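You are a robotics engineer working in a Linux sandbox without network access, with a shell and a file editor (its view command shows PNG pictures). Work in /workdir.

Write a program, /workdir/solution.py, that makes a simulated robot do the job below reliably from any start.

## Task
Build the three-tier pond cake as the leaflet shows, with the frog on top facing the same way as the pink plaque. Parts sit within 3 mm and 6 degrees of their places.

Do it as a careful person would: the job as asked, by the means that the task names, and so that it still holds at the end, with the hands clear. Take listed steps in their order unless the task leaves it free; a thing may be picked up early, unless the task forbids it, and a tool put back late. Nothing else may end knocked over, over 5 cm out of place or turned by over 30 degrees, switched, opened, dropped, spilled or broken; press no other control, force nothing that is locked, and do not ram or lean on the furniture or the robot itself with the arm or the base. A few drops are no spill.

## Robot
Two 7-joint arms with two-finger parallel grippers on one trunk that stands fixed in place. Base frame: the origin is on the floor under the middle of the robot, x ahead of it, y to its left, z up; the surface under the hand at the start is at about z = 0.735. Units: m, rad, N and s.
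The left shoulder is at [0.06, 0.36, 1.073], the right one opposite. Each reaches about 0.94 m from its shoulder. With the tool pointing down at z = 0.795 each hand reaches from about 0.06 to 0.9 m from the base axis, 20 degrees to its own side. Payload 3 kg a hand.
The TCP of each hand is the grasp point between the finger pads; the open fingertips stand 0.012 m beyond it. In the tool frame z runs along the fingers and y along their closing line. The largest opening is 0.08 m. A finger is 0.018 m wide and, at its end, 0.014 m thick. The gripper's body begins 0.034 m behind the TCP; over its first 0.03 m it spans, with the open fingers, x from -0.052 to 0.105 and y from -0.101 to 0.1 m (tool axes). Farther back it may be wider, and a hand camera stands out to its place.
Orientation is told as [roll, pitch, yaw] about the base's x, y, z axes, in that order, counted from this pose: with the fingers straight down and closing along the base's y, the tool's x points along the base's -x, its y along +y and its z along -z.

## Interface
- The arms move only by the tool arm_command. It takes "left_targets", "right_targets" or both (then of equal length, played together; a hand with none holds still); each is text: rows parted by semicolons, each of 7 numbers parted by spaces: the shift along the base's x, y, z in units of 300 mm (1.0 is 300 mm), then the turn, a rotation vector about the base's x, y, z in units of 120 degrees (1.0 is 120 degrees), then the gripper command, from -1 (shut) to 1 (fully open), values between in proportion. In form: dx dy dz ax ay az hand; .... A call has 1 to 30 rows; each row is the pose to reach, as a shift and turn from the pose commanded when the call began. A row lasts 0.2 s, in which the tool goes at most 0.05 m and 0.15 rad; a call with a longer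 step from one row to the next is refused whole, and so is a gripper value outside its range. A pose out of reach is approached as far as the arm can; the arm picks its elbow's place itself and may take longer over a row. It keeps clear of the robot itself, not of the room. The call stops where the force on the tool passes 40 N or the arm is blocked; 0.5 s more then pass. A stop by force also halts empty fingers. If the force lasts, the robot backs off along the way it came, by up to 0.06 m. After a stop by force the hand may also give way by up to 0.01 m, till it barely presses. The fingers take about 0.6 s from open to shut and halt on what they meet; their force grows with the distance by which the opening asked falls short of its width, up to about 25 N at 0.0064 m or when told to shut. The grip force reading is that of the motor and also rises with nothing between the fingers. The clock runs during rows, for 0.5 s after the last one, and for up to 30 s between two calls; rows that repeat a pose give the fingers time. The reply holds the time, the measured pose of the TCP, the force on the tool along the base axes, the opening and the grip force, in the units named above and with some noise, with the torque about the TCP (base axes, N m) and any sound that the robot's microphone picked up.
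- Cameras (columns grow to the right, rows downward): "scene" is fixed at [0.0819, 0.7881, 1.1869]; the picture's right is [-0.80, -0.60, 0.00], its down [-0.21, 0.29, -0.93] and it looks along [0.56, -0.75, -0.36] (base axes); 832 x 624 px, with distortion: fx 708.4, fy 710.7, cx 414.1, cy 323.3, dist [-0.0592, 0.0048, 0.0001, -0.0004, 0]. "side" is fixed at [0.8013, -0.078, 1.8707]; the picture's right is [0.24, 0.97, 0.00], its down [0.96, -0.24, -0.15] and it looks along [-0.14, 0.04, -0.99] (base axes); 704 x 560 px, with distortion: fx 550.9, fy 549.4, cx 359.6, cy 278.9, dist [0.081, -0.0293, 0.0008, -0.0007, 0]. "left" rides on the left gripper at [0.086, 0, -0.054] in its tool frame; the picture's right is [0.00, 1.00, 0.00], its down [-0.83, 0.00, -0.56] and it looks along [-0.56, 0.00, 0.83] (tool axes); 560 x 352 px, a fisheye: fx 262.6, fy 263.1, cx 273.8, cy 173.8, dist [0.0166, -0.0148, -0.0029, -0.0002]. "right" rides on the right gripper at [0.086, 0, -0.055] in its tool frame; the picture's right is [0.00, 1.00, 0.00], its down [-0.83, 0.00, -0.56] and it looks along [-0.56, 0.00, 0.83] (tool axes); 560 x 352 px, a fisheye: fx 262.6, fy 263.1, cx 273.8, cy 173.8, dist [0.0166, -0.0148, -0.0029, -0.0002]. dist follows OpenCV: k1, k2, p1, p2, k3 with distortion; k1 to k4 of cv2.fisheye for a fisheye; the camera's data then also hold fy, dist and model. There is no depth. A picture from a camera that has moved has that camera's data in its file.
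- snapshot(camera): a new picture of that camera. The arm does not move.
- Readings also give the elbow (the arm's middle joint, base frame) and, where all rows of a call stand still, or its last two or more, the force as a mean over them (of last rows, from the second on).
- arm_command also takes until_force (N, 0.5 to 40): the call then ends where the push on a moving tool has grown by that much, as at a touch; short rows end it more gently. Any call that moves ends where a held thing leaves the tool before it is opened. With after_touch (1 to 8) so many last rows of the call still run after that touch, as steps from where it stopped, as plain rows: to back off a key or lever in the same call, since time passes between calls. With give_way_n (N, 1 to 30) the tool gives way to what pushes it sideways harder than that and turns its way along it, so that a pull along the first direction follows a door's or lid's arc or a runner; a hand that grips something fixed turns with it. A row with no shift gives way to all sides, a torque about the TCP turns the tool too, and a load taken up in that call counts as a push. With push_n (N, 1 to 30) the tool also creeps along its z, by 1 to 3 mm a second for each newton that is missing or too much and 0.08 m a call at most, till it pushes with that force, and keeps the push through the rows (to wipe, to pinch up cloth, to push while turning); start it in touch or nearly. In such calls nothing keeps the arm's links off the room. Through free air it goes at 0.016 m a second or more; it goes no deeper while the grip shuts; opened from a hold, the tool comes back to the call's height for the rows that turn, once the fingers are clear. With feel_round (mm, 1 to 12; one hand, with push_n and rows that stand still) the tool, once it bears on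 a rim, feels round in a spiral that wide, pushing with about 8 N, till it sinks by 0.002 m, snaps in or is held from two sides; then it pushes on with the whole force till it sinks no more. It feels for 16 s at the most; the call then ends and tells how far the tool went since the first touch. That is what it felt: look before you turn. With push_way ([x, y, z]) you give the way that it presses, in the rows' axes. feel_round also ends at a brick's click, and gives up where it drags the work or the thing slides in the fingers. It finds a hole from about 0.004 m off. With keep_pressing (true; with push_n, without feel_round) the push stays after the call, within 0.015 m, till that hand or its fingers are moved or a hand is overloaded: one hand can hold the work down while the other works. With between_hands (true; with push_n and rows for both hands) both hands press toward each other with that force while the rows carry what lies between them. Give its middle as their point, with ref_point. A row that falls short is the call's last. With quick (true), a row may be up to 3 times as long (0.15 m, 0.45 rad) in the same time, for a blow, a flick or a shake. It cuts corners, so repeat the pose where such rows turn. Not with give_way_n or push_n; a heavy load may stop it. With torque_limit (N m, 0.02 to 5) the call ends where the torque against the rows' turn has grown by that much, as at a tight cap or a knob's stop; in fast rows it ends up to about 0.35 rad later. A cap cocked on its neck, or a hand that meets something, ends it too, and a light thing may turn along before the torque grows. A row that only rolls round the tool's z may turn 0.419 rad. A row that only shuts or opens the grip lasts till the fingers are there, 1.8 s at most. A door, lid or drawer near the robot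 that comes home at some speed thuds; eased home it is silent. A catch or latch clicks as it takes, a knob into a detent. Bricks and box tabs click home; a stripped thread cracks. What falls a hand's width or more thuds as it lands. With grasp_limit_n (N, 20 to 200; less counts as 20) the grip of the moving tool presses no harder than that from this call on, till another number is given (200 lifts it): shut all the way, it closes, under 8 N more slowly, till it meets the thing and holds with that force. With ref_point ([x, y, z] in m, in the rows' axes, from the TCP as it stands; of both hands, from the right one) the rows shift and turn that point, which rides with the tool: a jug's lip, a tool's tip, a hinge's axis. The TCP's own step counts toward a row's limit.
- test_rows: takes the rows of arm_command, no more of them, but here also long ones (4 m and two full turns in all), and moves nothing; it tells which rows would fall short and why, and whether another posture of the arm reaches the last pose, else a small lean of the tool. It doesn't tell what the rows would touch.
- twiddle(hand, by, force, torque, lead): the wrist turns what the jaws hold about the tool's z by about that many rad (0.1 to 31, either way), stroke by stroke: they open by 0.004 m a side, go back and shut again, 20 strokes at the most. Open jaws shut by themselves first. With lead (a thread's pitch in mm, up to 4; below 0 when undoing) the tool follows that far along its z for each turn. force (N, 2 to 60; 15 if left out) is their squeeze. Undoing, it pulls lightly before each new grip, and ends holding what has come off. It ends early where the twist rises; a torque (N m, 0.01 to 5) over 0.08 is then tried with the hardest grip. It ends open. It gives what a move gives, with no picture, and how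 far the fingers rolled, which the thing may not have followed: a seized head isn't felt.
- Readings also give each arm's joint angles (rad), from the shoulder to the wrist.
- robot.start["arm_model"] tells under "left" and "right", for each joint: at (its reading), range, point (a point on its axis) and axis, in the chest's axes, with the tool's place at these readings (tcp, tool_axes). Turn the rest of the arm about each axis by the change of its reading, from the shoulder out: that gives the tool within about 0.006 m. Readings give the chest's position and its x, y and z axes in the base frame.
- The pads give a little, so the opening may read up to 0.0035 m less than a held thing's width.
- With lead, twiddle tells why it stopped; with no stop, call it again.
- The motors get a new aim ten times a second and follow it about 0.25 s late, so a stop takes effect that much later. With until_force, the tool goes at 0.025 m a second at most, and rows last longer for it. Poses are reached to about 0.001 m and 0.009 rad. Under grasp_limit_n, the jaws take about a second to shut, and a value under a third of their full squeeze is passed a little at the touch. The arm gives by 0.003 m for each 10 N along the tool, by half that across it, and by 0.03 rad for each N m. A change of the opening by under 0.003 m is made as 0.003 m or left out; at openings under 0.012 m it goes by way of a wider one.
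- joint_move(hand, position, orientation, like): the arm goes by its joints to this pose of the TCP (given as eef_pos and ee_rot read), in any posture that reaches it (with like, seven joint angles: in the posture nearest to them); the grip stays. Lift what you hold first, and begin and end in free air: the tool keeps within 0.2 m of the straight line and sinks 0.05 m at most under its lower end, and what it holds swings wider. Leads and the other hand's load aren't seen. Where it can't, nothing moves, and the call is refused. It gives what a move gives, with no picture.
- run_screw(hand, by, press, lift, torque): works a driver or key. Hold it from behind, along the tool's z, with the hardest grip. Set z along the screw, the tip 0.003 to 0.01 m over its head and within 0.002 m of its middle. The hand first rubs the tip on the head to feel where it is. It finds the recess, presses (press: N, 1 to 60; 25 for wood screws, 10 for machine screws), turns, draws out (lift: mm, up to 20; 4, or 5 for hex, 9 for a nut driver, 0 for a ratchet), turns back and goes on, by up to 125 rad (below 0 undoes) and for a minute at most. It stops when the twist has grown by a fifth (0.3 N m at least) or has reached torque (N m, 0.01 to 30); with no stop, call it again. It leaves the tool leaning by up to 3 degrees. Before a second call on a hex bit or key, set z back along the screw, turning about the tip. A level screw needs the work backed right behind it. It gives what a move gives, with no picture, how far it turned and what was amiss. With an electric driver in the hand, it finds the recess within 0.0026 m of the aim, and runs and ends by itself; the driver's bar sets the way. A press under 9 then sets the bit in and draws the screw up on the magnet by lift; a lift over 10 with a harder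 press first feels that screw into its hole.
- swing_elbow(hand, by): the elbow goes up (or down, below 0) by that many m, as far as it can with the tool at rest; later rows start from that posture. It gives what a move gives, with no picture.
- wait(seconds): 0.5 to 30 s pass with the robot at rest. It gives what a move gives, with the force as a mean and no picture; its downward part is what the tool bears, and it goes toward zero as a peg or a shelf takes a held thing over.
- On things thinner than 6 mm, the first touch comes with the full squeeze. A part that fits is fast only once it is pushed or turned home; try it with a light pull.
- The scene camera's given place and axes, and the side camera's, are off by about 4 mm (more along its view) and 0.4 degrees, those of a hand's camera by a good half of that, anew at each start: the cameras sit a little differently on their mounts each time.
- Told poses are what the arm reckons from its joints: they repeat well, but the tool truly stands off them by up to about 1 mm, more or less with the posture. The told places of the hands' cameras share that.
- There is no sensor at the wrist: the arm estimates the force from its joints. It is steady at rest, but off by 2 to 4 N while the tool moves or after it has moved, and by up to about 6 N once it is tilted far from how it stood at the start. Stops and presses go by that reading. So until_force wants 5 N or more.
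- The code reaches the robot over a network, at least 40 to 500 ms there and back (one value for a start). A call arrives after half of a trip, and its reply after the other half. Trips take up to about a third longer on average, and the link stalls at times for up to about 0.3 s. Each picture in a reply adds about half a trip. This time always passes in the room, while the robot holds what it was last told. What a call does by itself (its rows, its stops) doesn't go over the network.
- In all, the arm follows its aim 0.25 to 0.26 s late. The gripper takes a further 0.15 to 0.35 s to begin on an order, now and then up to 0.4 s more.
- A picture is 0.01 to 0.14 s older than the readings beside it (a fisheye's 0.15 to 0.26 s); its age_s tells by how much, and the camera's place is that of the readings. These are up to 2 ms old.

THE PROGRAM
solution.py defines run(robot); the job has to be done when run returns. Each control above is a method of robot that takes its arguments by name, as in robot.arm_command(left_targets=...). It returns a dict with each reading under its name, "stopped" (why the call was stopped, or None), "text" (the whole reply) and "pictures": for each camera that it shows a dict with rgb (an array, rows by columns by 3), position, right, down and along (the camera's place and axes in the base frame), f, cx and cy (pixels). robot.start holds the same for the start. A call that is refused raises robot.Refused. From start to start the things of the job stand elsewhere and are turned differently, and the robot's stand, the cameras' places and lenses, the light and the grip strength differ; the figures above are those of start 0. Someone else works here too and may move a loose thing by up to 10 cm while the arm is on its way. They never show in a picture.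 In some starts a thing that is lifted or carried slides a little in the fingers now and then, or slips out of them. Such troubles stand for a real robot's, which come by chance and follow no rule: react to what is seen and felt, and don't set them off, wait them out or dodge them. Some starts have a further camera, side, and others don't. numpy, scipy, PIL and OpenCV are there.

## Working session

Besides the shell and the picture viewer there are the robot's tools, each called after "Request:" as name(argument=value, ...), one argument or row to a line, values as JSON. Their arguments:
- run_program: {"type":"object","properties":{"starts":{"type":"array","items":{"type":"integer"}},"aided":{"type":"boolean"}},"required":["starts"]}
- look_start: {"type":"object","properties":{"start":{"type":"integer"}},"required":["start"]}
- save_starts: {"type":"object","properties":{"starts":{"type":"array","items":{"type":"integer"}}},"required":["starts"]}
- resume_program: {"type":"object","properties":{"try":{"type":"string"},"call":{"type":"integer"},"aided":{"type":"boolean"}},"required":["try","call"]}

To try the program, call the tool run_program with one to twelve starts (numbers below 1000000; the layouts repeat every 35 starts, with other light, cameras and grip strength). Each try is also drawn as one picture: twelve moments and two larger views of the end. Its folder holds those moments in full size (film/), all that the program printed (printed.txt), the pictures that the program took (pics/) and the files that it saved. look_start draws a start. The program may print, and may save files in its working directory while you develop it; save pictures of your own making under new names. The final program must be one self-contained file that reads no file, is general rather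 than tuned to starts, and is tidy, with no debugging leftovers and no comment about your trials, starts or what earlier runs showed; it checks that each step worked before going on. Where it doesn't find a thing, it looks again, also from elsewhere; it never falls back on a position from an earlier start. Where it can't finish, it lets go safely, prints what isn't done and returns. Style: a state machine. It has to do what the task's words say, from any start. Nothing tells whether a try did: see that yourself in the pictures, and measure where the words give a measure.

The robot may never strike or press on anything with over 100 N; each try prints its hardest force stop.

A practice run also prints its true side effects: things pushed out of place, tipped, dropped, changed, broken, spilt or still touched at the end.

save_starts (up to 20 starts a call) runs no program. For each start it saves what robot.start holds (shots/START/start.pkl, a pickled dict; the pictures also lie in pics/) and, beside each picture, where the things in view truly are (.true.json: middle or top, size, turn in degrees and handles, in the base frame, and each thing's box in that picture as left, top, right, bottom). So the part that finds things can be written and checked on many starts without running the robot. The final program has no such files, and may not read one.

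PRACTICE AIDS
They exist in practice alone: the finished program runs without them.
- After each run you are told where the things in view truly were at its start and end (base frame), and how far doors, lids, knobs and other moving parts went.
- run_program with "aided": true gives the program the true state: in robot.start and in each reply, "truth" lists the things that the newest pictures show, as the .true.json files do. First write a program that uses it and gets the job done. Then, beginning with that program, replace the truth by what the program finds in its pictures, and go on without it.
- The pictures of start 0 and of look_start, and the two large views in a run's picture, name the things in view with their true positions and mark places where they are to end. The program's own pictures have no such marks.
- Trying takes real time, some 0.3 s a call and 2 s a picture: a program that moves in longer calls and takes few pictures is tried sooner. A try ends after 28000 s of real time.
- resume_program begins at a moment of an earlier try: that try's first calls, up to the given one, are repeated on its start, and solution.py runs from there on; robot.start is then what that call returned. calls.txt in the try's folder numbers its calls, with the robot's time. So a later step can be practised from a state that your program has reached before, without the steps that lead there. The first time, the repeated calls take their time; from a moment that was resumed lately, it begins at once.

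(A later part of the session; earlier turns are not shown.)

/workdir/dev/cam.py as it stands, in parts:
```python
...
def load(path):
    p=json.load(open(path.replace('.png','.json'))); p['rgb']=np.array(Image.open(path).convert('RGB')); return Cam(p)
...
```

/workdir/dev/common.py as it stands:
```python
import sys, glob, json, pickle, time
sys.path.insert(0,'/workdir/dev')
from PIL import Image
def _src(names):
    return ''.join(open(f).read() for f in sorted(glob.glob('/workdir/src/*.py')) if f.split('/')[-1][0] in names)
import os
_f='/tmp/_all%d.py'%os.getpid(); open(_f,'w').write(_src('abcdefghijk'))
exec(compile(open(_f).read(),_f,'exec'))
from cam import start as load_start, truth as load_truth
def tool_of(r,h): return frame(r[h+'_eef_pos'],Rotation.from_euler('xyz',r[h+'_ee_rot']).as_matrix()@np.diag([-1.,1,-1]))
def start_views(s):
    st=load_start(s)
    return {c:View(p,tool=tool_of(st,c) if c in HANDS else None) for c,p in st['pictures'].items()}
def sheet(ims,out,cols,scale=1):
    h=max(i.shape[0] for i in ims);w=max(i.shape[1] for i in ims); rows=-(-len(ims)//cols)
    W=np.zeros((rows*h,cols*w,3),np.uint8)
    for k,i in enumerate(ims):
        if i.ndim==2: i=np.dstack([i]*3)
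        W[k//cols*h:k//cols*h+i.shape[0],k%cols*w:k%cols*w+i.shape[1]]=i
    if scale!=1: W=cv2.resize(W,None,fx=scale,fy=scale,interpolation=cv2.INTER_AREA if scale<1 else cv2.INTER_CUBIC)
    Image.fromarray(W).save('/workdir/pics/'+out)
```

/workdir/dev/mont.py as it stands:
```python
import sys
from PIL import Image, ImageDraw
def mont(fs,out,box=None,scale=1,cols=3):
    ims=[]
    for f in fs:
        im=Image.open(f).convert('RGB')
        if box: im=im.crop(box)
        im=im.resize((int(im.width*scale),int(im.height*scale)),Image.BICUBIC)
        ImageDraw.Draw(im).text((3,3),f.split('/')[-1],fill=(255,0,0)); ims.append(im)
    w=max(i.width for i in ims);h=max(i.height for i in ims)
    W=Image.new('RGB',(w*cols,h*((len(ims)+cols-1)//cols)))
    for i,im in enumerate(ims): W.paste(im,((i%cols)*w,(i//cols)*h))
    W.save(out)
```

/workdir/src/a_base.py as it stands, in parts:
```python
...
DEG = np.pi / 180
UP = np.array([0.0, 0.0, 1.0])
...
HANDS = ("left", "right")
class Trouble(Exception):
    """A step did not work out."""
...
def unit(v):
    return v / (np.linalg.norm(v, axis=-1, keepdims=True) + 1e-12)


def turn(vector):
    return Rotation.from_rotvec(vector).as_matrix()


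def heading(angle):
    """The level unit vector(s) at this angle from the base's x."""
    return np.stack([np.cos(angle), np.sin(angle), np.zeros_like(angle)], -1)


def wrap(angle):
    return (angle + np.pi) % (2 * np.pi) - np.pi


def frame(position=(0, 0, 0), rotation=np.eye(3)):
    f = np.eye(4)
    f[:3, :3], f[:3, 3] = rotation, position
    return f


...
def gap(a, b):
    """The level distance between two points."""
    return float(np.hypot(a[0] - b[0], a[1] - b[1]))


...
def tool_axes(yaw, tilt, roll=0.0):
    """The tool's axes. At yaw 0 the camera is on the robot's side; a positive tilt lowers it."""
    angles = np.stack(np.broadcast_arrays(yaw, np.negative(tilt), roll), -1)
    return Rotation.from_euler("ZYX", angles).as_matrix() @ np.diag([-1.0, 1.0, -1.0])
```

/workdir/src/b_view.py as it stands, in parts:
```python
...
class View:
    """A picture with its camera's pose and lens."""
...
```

View /workdir/start0/pics/000_scene.png

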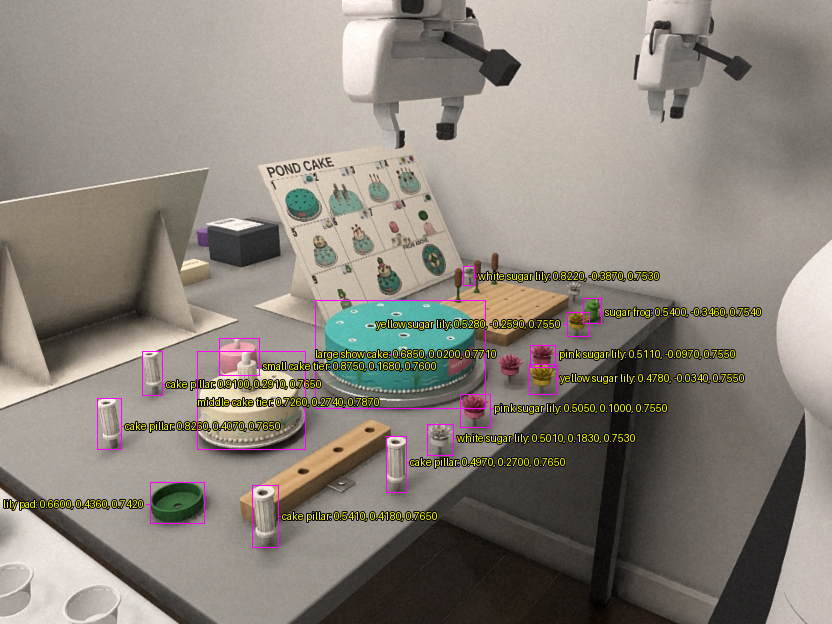

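View /workdir/start0/pics/000_side.png

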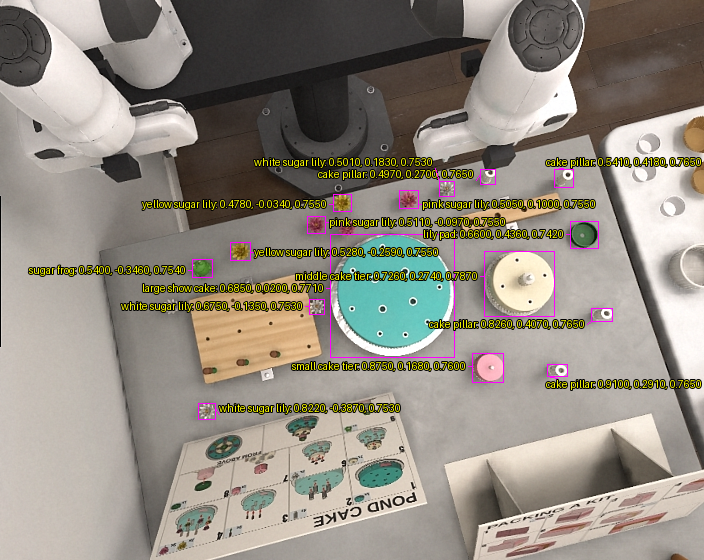

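```bash
cd /workdir/dev; python -c "
from common import *
ims=[]
for s in (0,2,9,13,24,33):
    V=start_views(s)
    ims+= [V['left'].rgb,V['right'].rgb]
sheet(ims,'o.png',3)
"; ls ../pics; ls ../runs/*/pics | wc -l
```

```text
hand.png
lay0.png
lay1.png
lay2.png
leaf0.png
leaflet.png
m1.png
m2.png
m3.png
o.png
prof.png
scene_m.png
side_m0.png
side_m1.png
side_m2.png
293
```

View /workdir/pics/o.png

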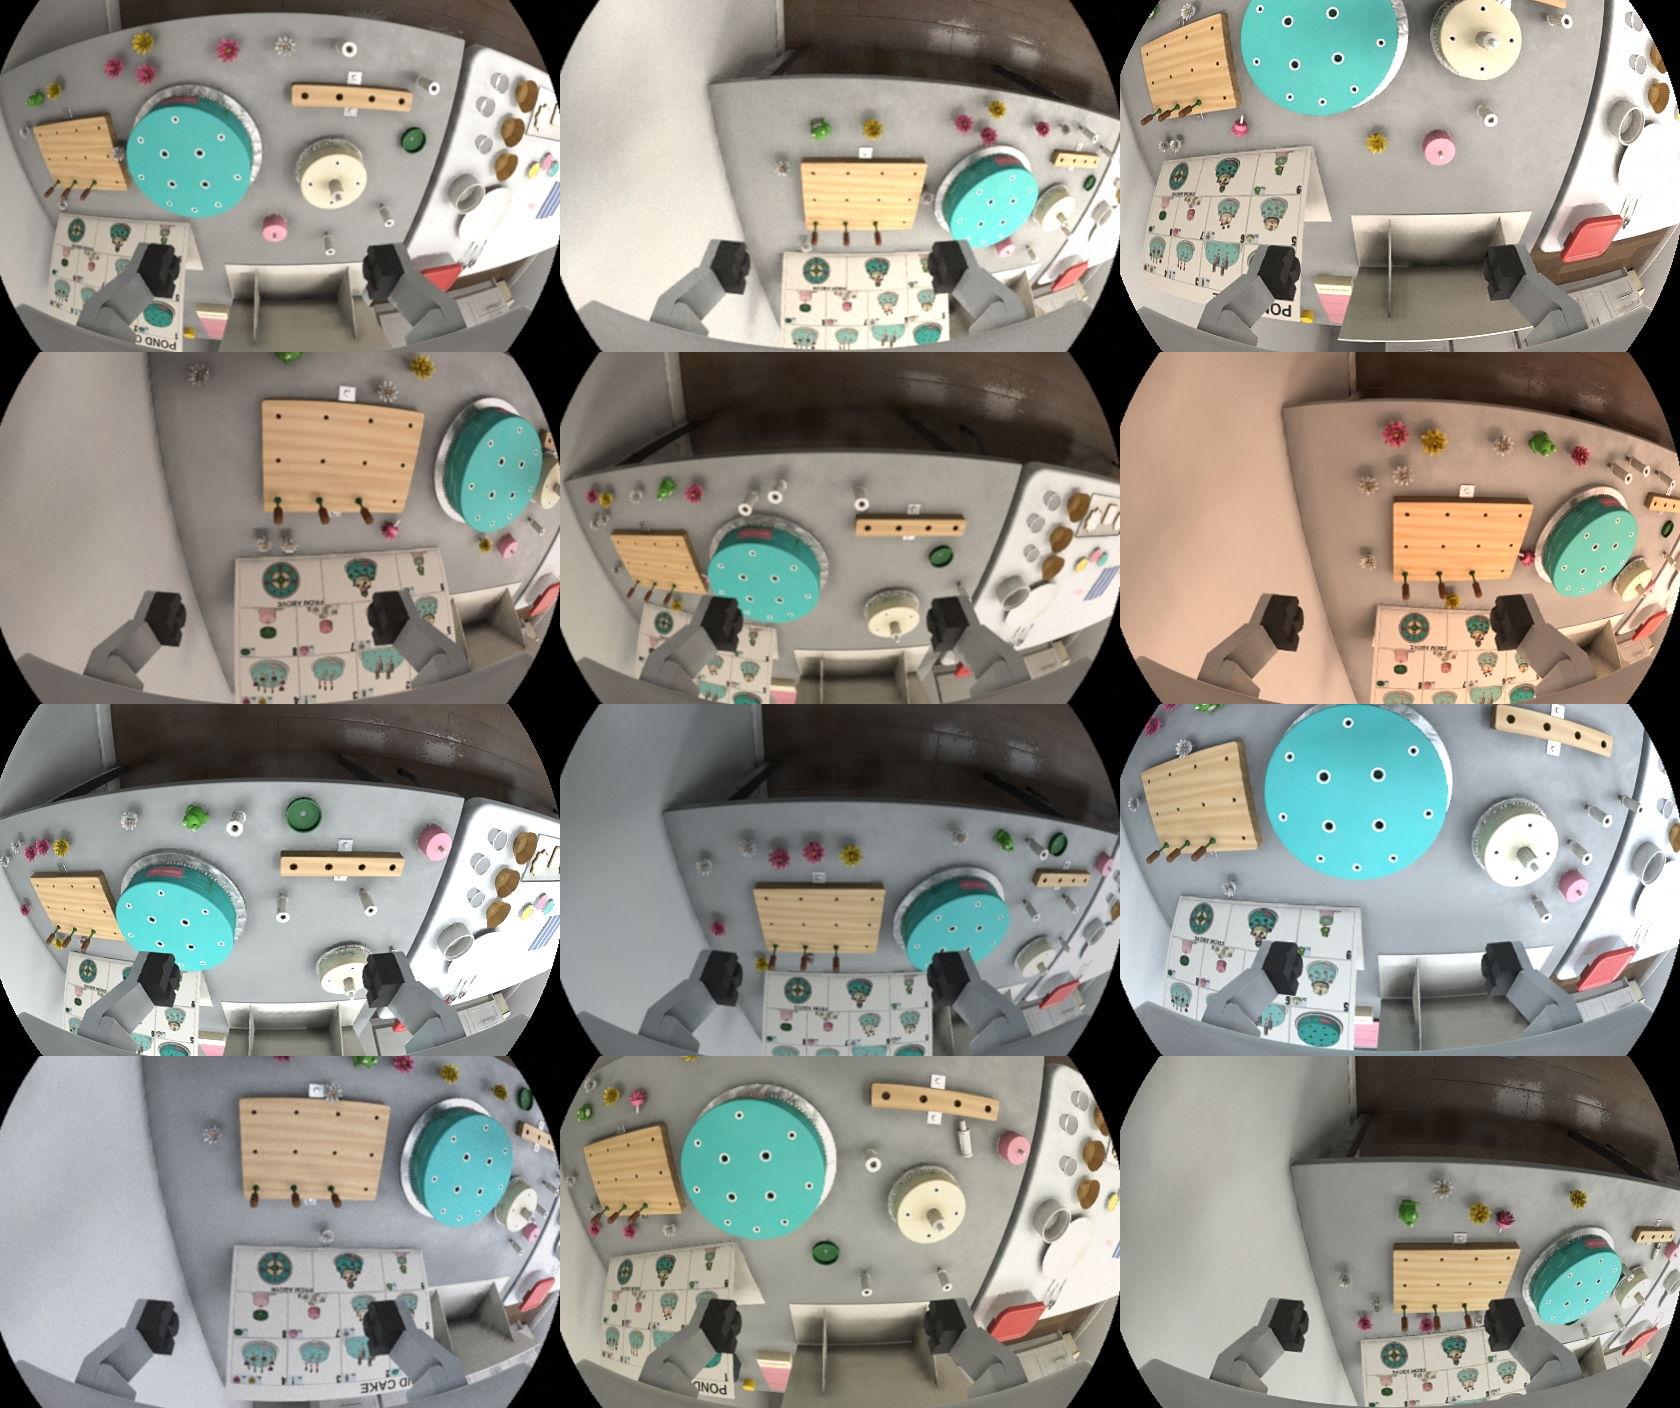

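```bash
cd /workdir; for d in runs/*; do echo $d $(ls $d/pics/*.png | wc -l); done; cd dev; python -c "
from common import *
import glob
fs=sorted(glob.glob('../runs/007_start2/pics/*_left.png')+glob.glob('../runs/007_start2/pics/*_right.png'))
print(len(fs))
from mont import mont
mont(fs[2:26],'../pics/o.png',box=(130,40,430,330),cols=6)
for s in range(35):
    st=load_start(s); print(s,np.round(st['left_eef_pos'],2),np.round(st['right_eef_pos'],2),st['chest position'],st['arm_model']['left']['point'][0],list(st['pictures']))
"
```

```text
runs/003_start0 16
runs/004_start0 23
runs/005_start0 13
runs/006_start0 24
runs/007_start2 42
runs/008_start2 23
38
0 [0.54 0.17 1.1 ] [ 0.44 -0.32  1.1 ] [0.0, 0.0, 1.073] [0.06, 0.36, 0.0] ['scene', 'right', 'left', 'side']
1 [0.56 0.16 1.02] [ 0.5  -0.37  1.02] [-0.0001, -0.0001, 1.073] [0.06, 0.36, 0.0] ['scene', 'right', 'left', 'side']
2 [0.63 0.13 1.1 ] [ 0.54 -0.37  1.05] [-0.0, -0.0, 1.0731] [0.06, 0.36, 0.0] ['scene', 'right', 'left', 'side']
3 [0.53 0.15 1.08] [ 0.51 -0.31  1.11] [-0.0001, -0.0002, 1.0731] [0.06, 0.36, 0.0] ['scene', 'right', 'left', 'side']
4 [0.65 0.15 1.04] [ 0.4  -0.33  1.09] [0.0002, -0.0, 1.073] [0.06, 0.36, 0.0] ['scene', 'right', 'left', 'side']
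5 [0.48 0.04 1.01] [ 0.46 -0.37  1.07] [-0.0001, 0.0001, 1.073] [0.06, 0.36, 0.0] ['scene', 'right', 'left', 'side']
6 [0.66 0.18 1.03] [ 0.51 -0.37  1.01] [-0.0, -0.0, 1.073] [0.06, 0.36, 0.0] ['scene', 'right', 'left', 'side']
7 [0.41 0.05 1.06] [ 0.58 -0.39  1.02] [-0.0001, 0.0001, 1.073] [0.06, 0.36, 0.0] ['scene', 'right', 'left', 'side']
8 [0.66 0.14 1.11] [ 0.5  -0.39  1.02] [-0.0001, -0.0001, 1.0732] [0.06, 0.36, 0.0] ['scene', 'right', 'left', 'side']
9 [0.41 0.06 1.08] [ 0.49 -0.48  1.05] [-0.0001, 0.0001, 1.0731] [0.06, 0.36, 0.0] ['scene', 'right', 'left', 'side']
10 [0.41 0.03 1.09] [ 0.44 -0.33  1.05] [-0.0, -0.0001, 1.073] [0.06, 0.36, 0.0] ['scene', 'right', 'left', 'side']
11 [ 0.48 -0.03  1.05] [ 0.42 -0.48  1.1 ] [0.0001, -0.0001, 1.073] [0.06, 0.36, 0.0] ['scene', 'right', 'left', 'side']
12 [ 0.49 -0.    1.08] [ 0.45 -0.36  1.06] [-0.0, 0.0001, 1.0729] [0.06, 0.36, 0.0] ['scene', 'right', 'left', 'side']
13 [0.5  0.13 1.05] [ 0.46 -0.29  1.07] [0.0001, 0.0002, 1.073] [0.06, 0.36, 0.0] ['scene', 'right', 'left', 'side']
14 [0.48 0.05 1.02] [ 0.5  -0.43  1.11] [0.0, 0.0001, 1.073] [0.06, 0.36, 0.0] ['scene', 'right', 'left', 'side']
15 [0.52 0.03 1.07] [ 0.44 -0.38  1.07] [0.0001, 0.0, 1.0729] [0.06, 0.36, 0.0] ['scene', 'right', 'left', 'side']
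16 [ 0.48 -0.03  1.07] [ 0.5  -0.39  1.08] [0.0001, 0.0001, 1.0732] [0.06, 0.36, 0.0] ['scene', 'right', 'left', 'side']
17 [0.48 0.06 1.02] [ 0.5  -0.36  1.1 ] [-0.0001, 0.0001, 1.0731] [0.06, 0.36, 0.0] ['scene', 'right', 'left', 'side']
18 [0.67 0.16 1.08] [ 0.54 -0.39  1.09] [0.0, 0.0001, 1.0729] [0.06, 0.36, 0.0] ['scene', 'right', 'left', 'side']
19 [ 0.54 -0.09  1.  ] [ 0.4  -0.53  1.01] [0.0, -0.0001, 1.0729] [0.06, 0.36, 0.0] ['scene', 'right', 'left', 'side']
20 [ 0.62 -0.02  1.06] [ 0.36 -0.36  1.03] [-0.0, -0.0, 1.0728] [0.06, 0.36, 0.0] ['scene', 'right', 'left', 'side']
21 [0.66 0.15 1.08] [ 0.41 -0.33  1.05] [-0.0, -0.0001, 1.073] [0.06, 0.36, 0.0] ['scene', 'right', 'left', 'side']
22 [0.66 0.17 1.08] [ 0.58 -0.3   1.06] [-0.0001, 0.0002, 1.0731] [0.06, 0.36, 0.0] ['scene', 'right', 'left', 'side']
23 [0.53 0.04 1.05] [ 0.54 -0.45  1.04] [-0.0002, -0.0, 1.0728] [0.06, 0.36, 0.0] ['scene', 'right', 'left', 'side']
24 [0.48 0.07 1.04] [ 0.44 -0.33  1.11] [-0.0001, 0.0, 1.0731] [0.06, 0.36, 0.0] ['scene', 'right', 'left', 'side']
25 [0.48 0.07 1.  ] [ 0.51 -0.33  1.08] [-0.0001, -0.0001, 1.0729] [0.06, 0.36, 0.0] ['scene', 'right', 'left', 'side']
26 [0.56 0.16 1.03] [ 0.48 -0.21  1.06] [-0.0001, 0.0001, 1.073] [0.06, 0.36, 0.0] ['scene', 'right', 'left', 'side']
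27 [0.41 0.05 1.09] [ 0.49 -0.39  1.1 ] [0.0001, 0.0001, 1.0731] [0.06, 0.36, 0.0] ['scene', 'right', 'left', 'side']
28 [0.53 0.11 1.07] [ 0.46 -0.32  1.03] [0.0001, -0.0001, 1.073] [0.06, 0.36, 0.0] ['scene', 'right', 'left', 'side']
29 [0.6  0.16 1.08] [ 0.54 -0.41  1.05] [0.0001, 0.0001, 1.0729] [0.06, 0.36, 0.0] ['scene', 'right', 'left', 'side']
30 [0.64 0.13 1.06] [ 0.48 -0.32  1.09] [-0.0001, 0.0001, 1.073] [0.06, 0.36, 0.0] ['scene', 'right', 'left', 'side']
31 [0.57 0.11 1.07] [ 0.52 -0.29  1.01] [0.0001, -0.0002, 1.073] [0.06, 0.36, 0.0] ['scene', 'right', 'left', 'side']
32 [0.55 0.12 1.05] [ 0.59 -0.38  1.05] [-0.0002, 0.0001, 1.0731] [0.06, 0.36, 0.0] ['scene', 'right', 'left', 'side']
33 [0.63 0.14 1.09] [ 0.41 -0.38  1.05] [-0.0002, -0.0002, 1.073] [0.06, 0.36, 0.0] ['scene', 'right', 'left', 'side']
34 [0.66 0.19 1.07] [ 0.47 -0.32  1.09] [0.0, -0.0001, 1.073] [0.06, 0.36, 0.0] ['scene', 'right', 'left', 'side']
```

View /workdir/pics/o.png

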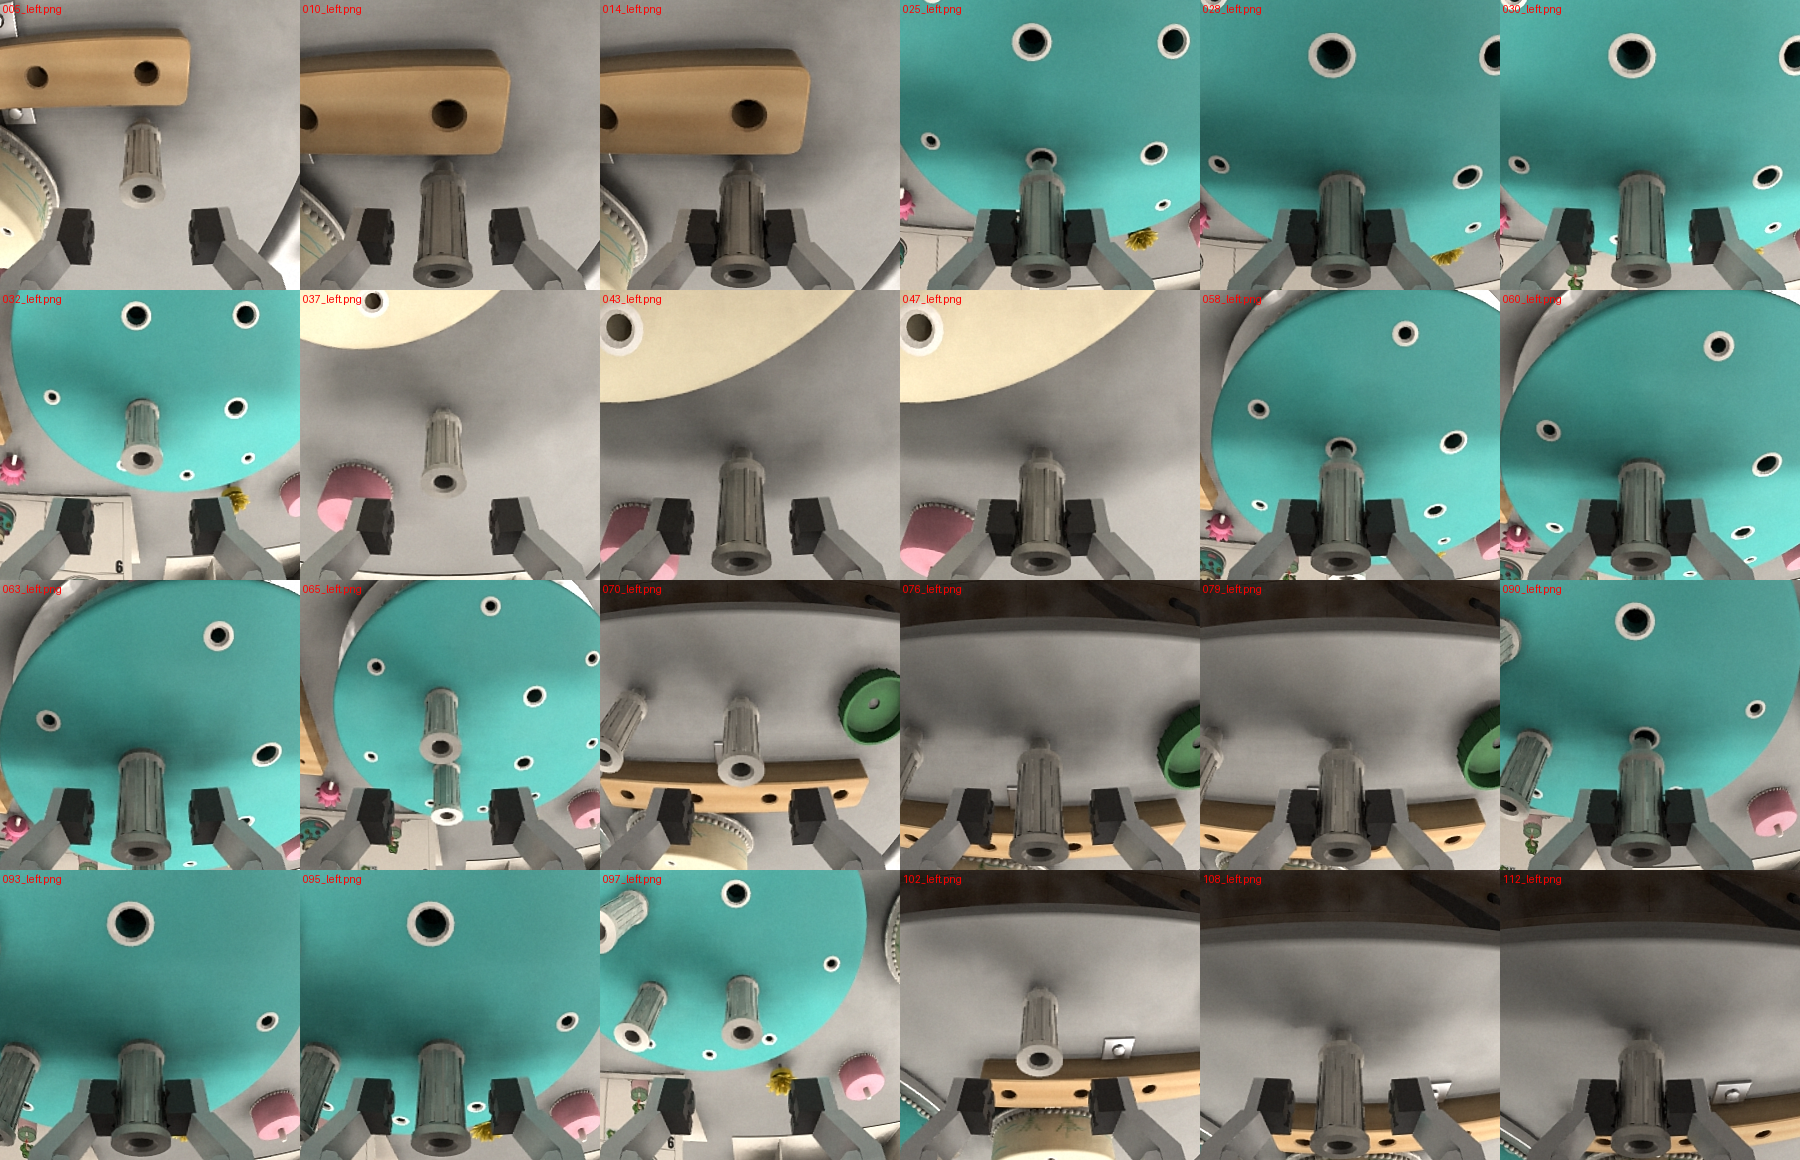

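```bash
cd /workdir/dev; python -c "
from common import *
import glob
from mont import mont
fs=sorted(glob.glob('../runs/005_start0/pics/*_[lr][ei]*.png'))[2:]+sorted(glob.glob('../runs/006_start0/pics/*_[lr][ei]*.png'))[2:]
print(len(fs))
mont(fs[:30],'../pics/o.png',box=(180,90,380,310),cols=6,scale=1.5)
"
```

```text
29
```

View /workdir/pics/o.png

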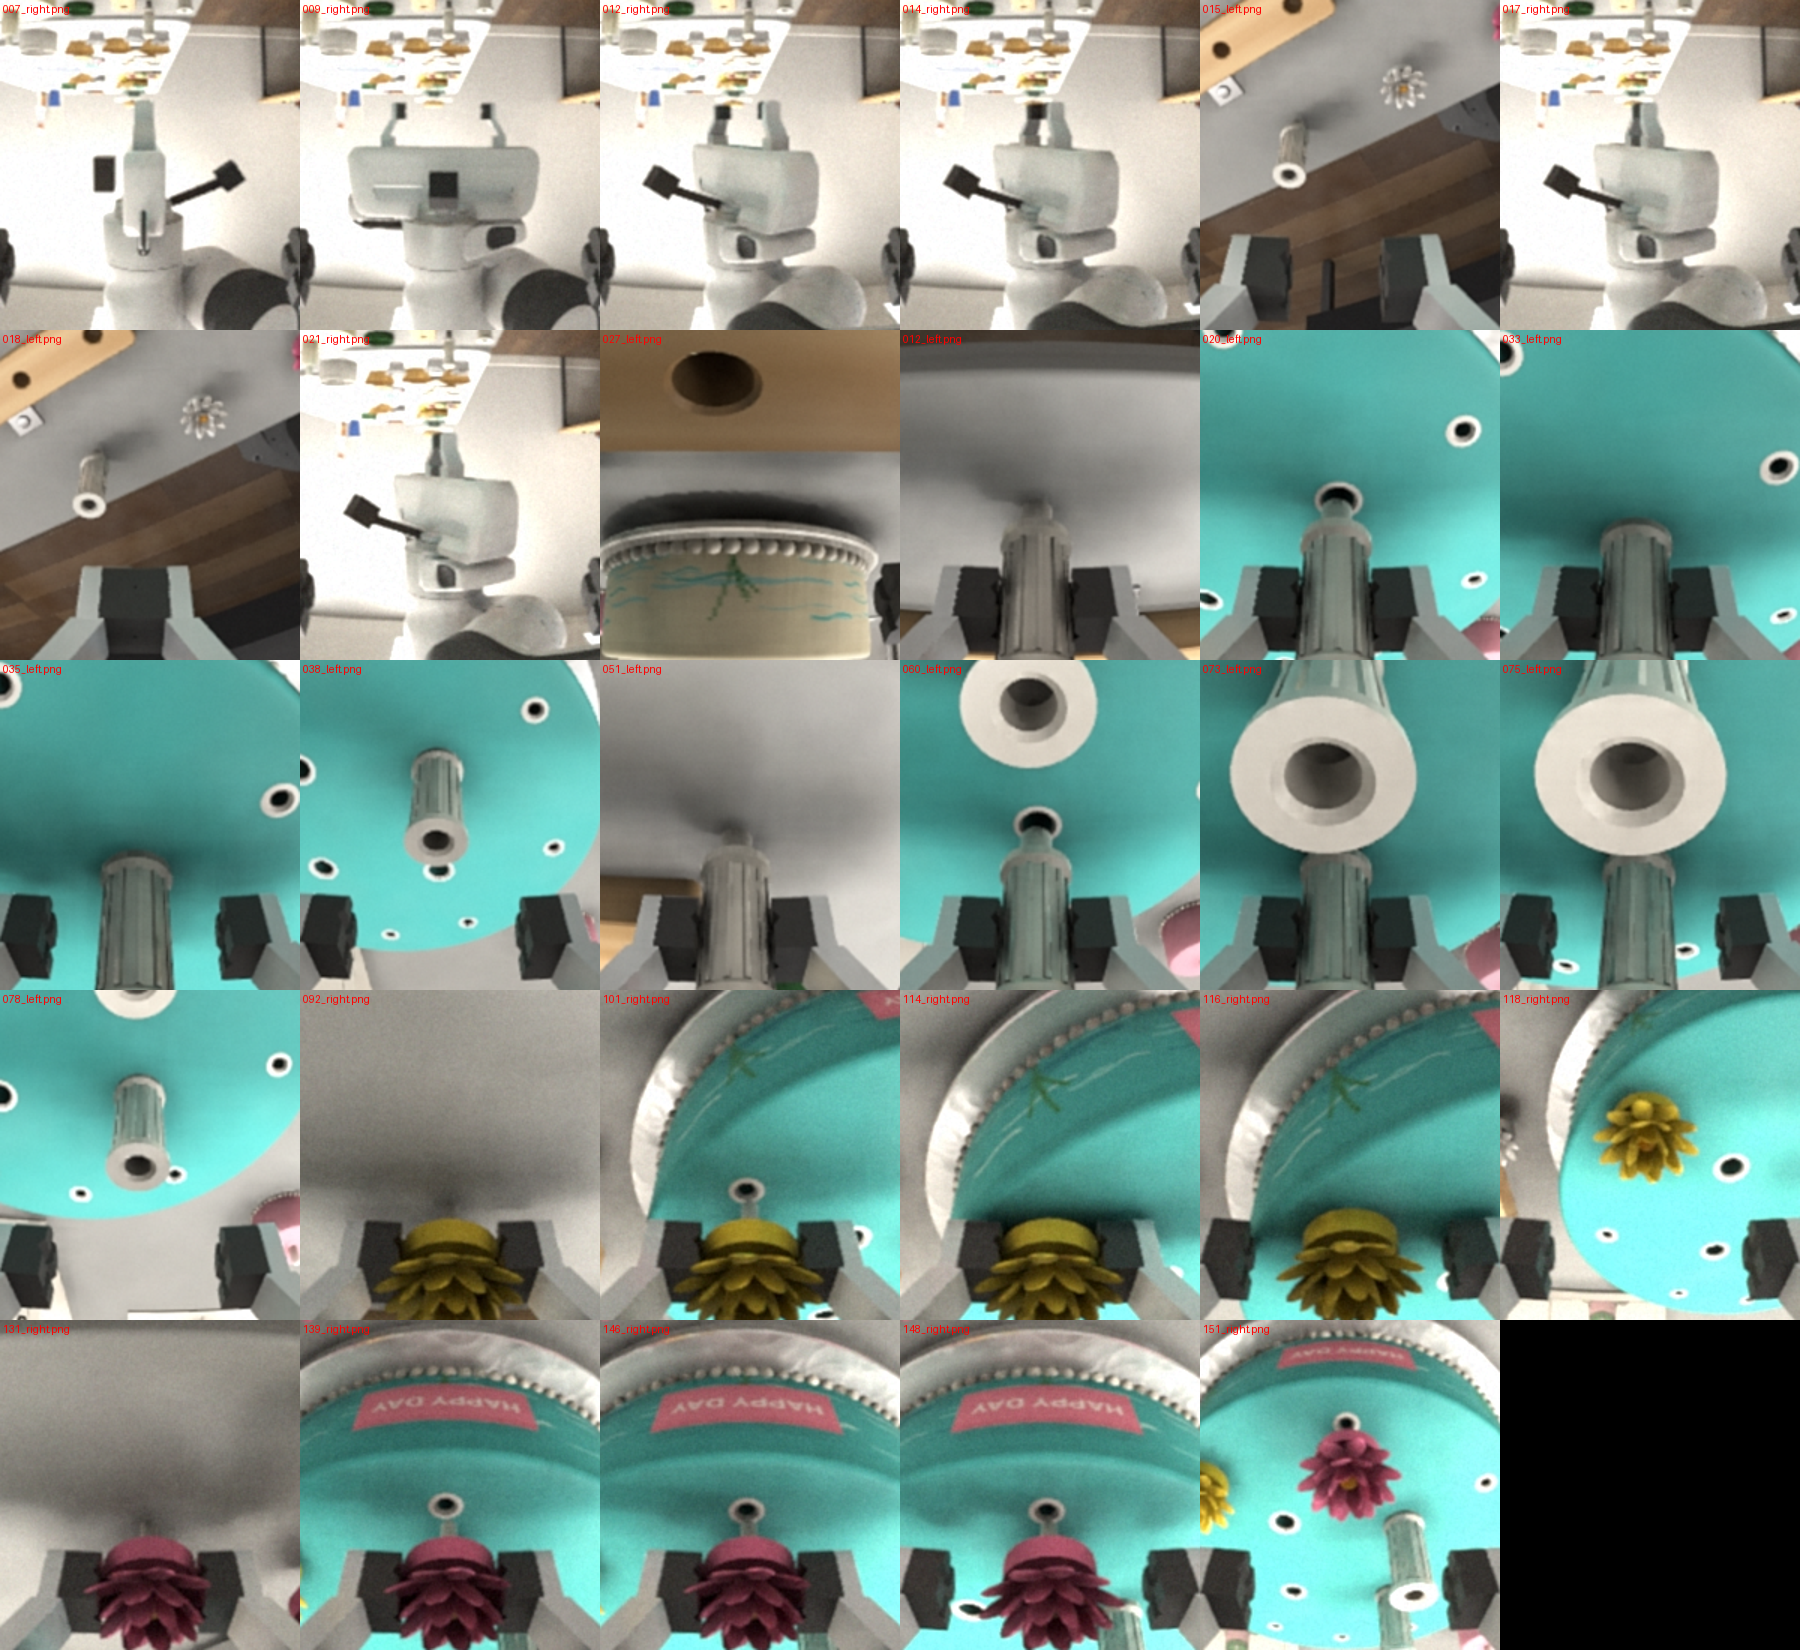

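```bash
cd /workdir; df -h . | tail -1; cat > src/f_arm.py <<'EOF'


# ---------------------------------------------------------------- arms

# A pose of a hand is (x, y, z, yaw, tilt, roll). Its yaw counts whole turns, as the last joint does.
SHOULDERS = {"left": np.array([0.06, 0.36, 1.073]), "right": np.array([0.06, -0.36, 1.073])}
SIDE = {"left": 1, "right": -1}
UPPER_ARM, FOREARM, FOREARM_KINK, WRIST_OFFSET, HAND_LENGTH = 0.3266, 0.3928, 12.1 * DEG, 0.088, 0.207
WIDE = 0.08
Posture = namedtuple("Posture", "elbow wrist flange stretch bend twist")


def tool_frame(pose):
    return frame(pose[:3], tool_axes(*pose[3:]))


def raised(pose, by):
    return pose + np.array([0, 0, by, 0, 0, 0])


def posture(hand, poses):
    """How the arm stands at these poses with its elbow up."""
    axes = tool_axes(poses[..., 3], poses[..., 4], poses[..., 5])
    front, along = -axes[..., 0], axes[..., 2]
    wrist = flange = poses[..., :3] - HAND_LENGTH * along
    for _ in range(4):
        line = wrist - SHOULDERS[hand]
        stretch = np.linalg.norm(line, axis=-1, keepdims=True)
        line = line / stretch
        top = unit(UP - line * line[..., 2:])
        ahead = np.minimum((UPPER_ARM ** 2 - FOREARM ** 2 + stretch ** 2) / (2 * stretch), UPPER_ARM)
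        height = np.sqrt(np.maximum(UPPER_ARM ** 2 - ahead ** 2, 0))
        dip = np.arctan2(height, stretch - ahead) + FOREARM_KINK
        forearm = line * np.cos(dip) - top * np.sin(dip)
        out = unit(forearm - along * dot(forearm, along)[..., None])
        wrist = flange - WRIST_OFFSET * out
    twist = np.arctan2(dot(np.cross(front, out), along), dot(front, out))
    rough = poses[..., 3] - np.arctan2(line[..., 1], line[..., 0])
    return Posture(SHOULDERS[hand] + line * ahead + top * height, wrist, flange, stretch[..., 0],
                   np.arccos(np.clip(dot(forearm, along), -1, 1)), SIDE[hand] * (rough + wrap(twist - rough)))


def in_reach(hand, poses):
    p = posture(hand, poses)
    return ((p.stretch > 0.2) & (p.stretch < 0.695) & (p.bend > 18 * DEG) & (p.bend < 160 * DEG)
            & (p.twist > -3.4) & (p.twist < 1.85))


def between(waypoints, step=0.045, swing=0.135):
    """Poses along the waypoints, the first left out, no farther apart than a step and a swing."""
    poses = []
    for a, b in zip(waypoints, waypoints[1:]):
        d = b - a
        count = max(np.linalg.norm(d[:3]) / step, np.hypot(abs(d[3]) + abs(d[5]), d[4]) / swing, 1)
        poses += list(np.linspace(a, b, int(np.ceil(count)) + 1)[1:])
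    return np.array(poses)


class Arm:
    """An arm with its gripper and its camera."""

    def __init__(self, robot, hand):
        self.robot, self.hand = robot, hand
        self.asked = WIDE
        self.mount = np.eye(4)
        self._read(robot.start, 0.0)

    def _read(self, reply, near_yaw):
        roll, pitch, yaw = reply[f"{self.hand}_ee_rot"]
        self.pose = np.r_[reply[f"{self.hand}_eef_pos"], near_yaw + wrap(yaw - near_yaw), -pitch, roll]
        self.opening = reply[f"{self.hand}_opening"]
        self.force = np.array(reply[f"{self.hand}_ft_force"])
        self.stopped = reply.get("stopped")

    @property
    def tool(self):
        return tool_frame(self.pose)

    def _rows(self, poses):
        rows, last = [], np.zeros(3)
        for pose in poses:
            vector = Rotation.from_matrix(tool_axes(*pose[3:]) @ self.tool[:3, :3].T).as_rotvec()
            last = min((vector + 2 * np.pi * k * unit(vector) for k in (-1, 0, 1)), key=lambda v: np.linalg.norm(v - last))
            row = np.r_[(pose[:3] - self.pose[:3]) / 0.3, last / (120 * DEG), np.clip(self.asked / 0.04 - 1, -1, 1)]
            rows.append(" ".join(f"{number:.5f}" for number in row))
        return {f"{self.hand}_targets": ";".join(rows)}

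    def _play(self, poses, **options):
        """Runs through the poses; False where the robot stopped on the way."""
        for first in range(0, len(poses), 30):
            part = poses[first:first + 30]
            reply = self.robot.arm_command(**self._rows(part), **options)
            places = np.r_[[self.pose], part]
            miss = (np.linalg.norm(places[:, :3] - reply[f"{self.hand}_eef_pos"], axis=1)
                    + 0.1 * abs(wrap(places[:, 3] - reply[f"{self.hand}_ee_rot"][2])))
            self._read(reply, places[miss.argmin(), 3])
            if self.stopped:
                return False
        return True

    def can_follow(self, waypoints):
        poses = between([self.pose, *waypoints], 0.5, 0.8)[:30]
        return "every row is in reach" in self.robot.test_rows(**self._rows(poses))["text"]

    def at(self, pose, shift, angle):
        miss = pose - self.pose
        return np.linalg.norm(miss[:3]) < shift and np.linalg.norm(miss[3:]) < angle

    def go(self, *waypoints):
        """Moves through free air."""
        poses = between([self.pose, *waypoints])
        if not self._play(np.r_[poses, poses[-1:]]):
            raise Trouble(f"the {self.hand} arm was stopped: {self.stopped}")
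        self.settle(poses[-1], 0.004, 0.03)
        if not self.at(poses[-1], 0.008, 0.06):
            raise Trouble(f"the {self.hand} arm fell short")

    def settle(self, pose, shift=0.0004, angle=0.008):
        for _ in range(3):
            if not self.at(pose, shift, angle):
                self._play(between([self.pose, pose]))

    def feel_to(self, pose, force):
        """Moves gently toward the pose; False where it met something first."""
        return self._play(between([self.pose, pose], step=0.005), until_force=force)

    def set_jaws(self, opening, force=20):
        self.asked = opening
        self._play(np.array([self.pose] * 3), grasp_limit_n=force)

    def look(self):
        reply = self.robot.snapshot(camera=self.hand)
        return View(reply["pictures"][self.hand], self.mount, self.tool, self.opening)
EOF
python - <<'EOF'
import re
p='/workdir/src/a_base.py'; s=open(p).read()
s=s.replace('''def turn(vector):''','''def dot(a, b):
    return (a * b).sum(-1)


def turn(vector):''')
open(p,'w').write(s)
EOF
cat > dev/recorder.py <<'EOF'


# ---- development only: records every call
import pickle as _pickle, time as _time


class _Recorder:
    def __init__(self, robot):
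        self._robot, self.Refused, self.start = robot, robot.Refused, robot.start
        self.log = [("start", {}, self._light(robot.start), None)]
        self.tag = None
        self.t0 = _time.time()

    @staticmethod
    def _light(reply):
        r = dict(reply)
        r["pictures"] = {c: {k: v for k, v in p.items() if k != "rgb"} for c, p in (reply.get("pictures") or {}).items()}
        return r

    def __getattr__(self, name):
        def call(**kw):
            t = _time.time()
            try:
                reply = getattr(self._robot, name)(**kw)
            except self.Refused as e:
                self.log.append((name, kw, {"refused": str(e)}, self.tag))
                raise
            light = self._light(reply)
            light["wall"] = (t - self.t0, _time.time() - t)
            self.log.append((name, kw, light, self.tag))
            return reply
        return call


_run = run


def run(robot):
    rec = _Recorder(robot)
    try:
        _run(rec)
    finally:
        _pickle.dump(rec.log, open("log.pkl", "wb"))
        print("calls", len(rec.log), "wall", round(_time.time() - rec.t0), "in calls", round(sum(l[2].get("wall", (0, 0))[1] for l in rec.log)))
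EOF
cat > dev/collect1.py <<'EOF'


def run(robot):
    arms = {h: Arm(robot, h) for h in HANDS}
    T = {}
    def note(reply):
        for t in reply.get("truth", []):
            for k in list(T):
                if k[0] == t["name"] and np.linalg.norm(np.array(k[1]) - t["centre"]) < 0.01: del T[k]
            T[(t["name"], tuple(t["centre"]))] = t
    note(robot.start)
    def snap(a, tag):
        robot.tag = tag
        note(robot.snapshot(camera=a.hand))
        robot.tag = None
    def P(*v): return np.array(list(v) + [0.0] * (6 - len(v)))
    PARK = {"left": P(0.33, 0.38, 1.12), "right": P(0.33, -0.34, 1.12)}
    for h, a in arms.items():
        a.go(raised(a.pose, 1.12 - a.pose[2]), P(0.42, SIDE[h] * 0.24, 1.12))
        snap(a, ("overview",))
    for h, a in arms.items(): a.go(PARK[h])
    cake = np.array([t for t in T.values() if "large" in t["name"]][0]["centre"])
    def aim(h, target, yaw, tilt, back, height):
        """pose whose camera stands `back` behind and `height` above the target"""
        axes = tool_axes(yaw, tilt)
        eye = target - back * heading(np.array(yaw)) + UP * height
        return np.r_[eye - axes @ [0.086, 0, -0.054], yaw, tilt, 0]
    def hop(a, pose, z=0.95):
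        z = max(z, pose[2])
        a.go(raised(a.pose, max(0, z - a.pose[2])), raised(pose, z - pose[2]), pose)
    for h, a in arms.items():
        ys = (0.40, 0.13) if h == "left" else (-0.36, -0.13)
        for dx, dy in ((-0.14, ys[0]), (0.10, ys[0]), (0.10, ys[1]), (-0.14, ys[1])):
            p = P(cake[0] + dx, cake[1] + dy, 0.95)
            while not in_reach(h, p): p[0] -= 0.01
            a.go(p); snap(a, ("survey",))
        top = np.r_[cake[:2], 0.806]
        for yaw in (-100, -10, 70):
            p = aim(h, top, SIDE[h] * yaw * DEG + (-0.5 * SIDE[h]), 0, 0.08, 0.15)
            if in_reach(h, p):
                hop(a, p); snap(a, ("calib",))
        hop(a, PARK[h])
    rng = np.random.default_rng(int(cake[0] * 1e4))
    for h, a in arms.items():
        done = []
        while True:
            todo = [t for t in T.values() if "large" not in t["name"] and (t["centre"][1] > cake[1]) == (h == "left")
                    and all(gap(t["centre"], d) > 0.01 for d in done)]
            if not todo: break
            t = min(todo, key=lambda t: gap(t["centre"], a.pose)); c = np.array(t["centre"]); done.append(c)
            near_high = any(("middle" in o["name"] and gap(o["centre"], c) < 0.16) for o in T.values())
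            z = 0.86 if near_high else 0.83
            out = np.arctan2(*(c - SHOULDERS[h])[1::-1])
            for tilt in (0, 10, 20, 28):
                far = c[0] > cake[0] + 0.1 or c[1] < cake[1] - 0.42
                yaw = (0 if far else out + rng.uniform(-1.2, 1.2)) if tilt == 0 else out
                p = np.r_[c[:2], z + (0.02 if tilt else 0), yaw, tilt * DEG, 0]
                if far: p[0] -= 0.03
                if in_reach(h, p) and in_reach(h, raised(p, 0.9 - p[2])):
                    try:
                        hop(a, p, 0.9); snap(a, ("close", t["name"], tuple(c)))
                    except Trouble as e: print(t["name"], e)
                    break
            else: print("no reach", t["name"], c)
        hop(a, PARK[h])
EOF
cat > dev/build.sh <<'EOF'
#!/bin/bash
# usage: build.sh [extra files]; writes solution.py = src + extras + recorder
cd /workdir; cat src/*.py "$@" dev/recorder.py > solution.py; python -m py_compile solution.py && wc -l solution.py
EOF
chmod +x dev/build.sh; dev/build.sh dev/collect1.py; python - <<'EOF'
import json
d=json.load(open('/workdir/shots/0/pics/000_left.true.json')); print(d.keys()); print(d['things'][:3])
EOF
```

```text
/dev/vda        252G  1.7G   80G   3% /
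450 solution.py
dict_keys(['time_s', 'things'])
[{'name': 'large show cake', 'centre': [0.685, 0.02, 0.771], 'size': [0.254, 0.254, 0.072], 'yaw': -90.0, 'tilt': 0, 'foot_top_z': [0.735, 0.807], 'box': [128, 80, 264, 219]}, {'name': 'cake pillar', 'centre': [0.826, 0.407, 0.765], 'size': [0.02, 0.02, 0.061], 'yaw': 55.0, 'tilt': 0, 'foot_top_z': [0.735, 0.796], 'box': [378, 203, 395, 228]}, {'name': 'cake pillar', 'centre': [0.91, 0.291, 0.765], 'size': [0.02, 0.02, 0.061], 'yaw': 166.0, 'tilt': 0, 'foot_top_z': [0.735, 0.796], 'box': [323, 231, 336, 255]}]
```

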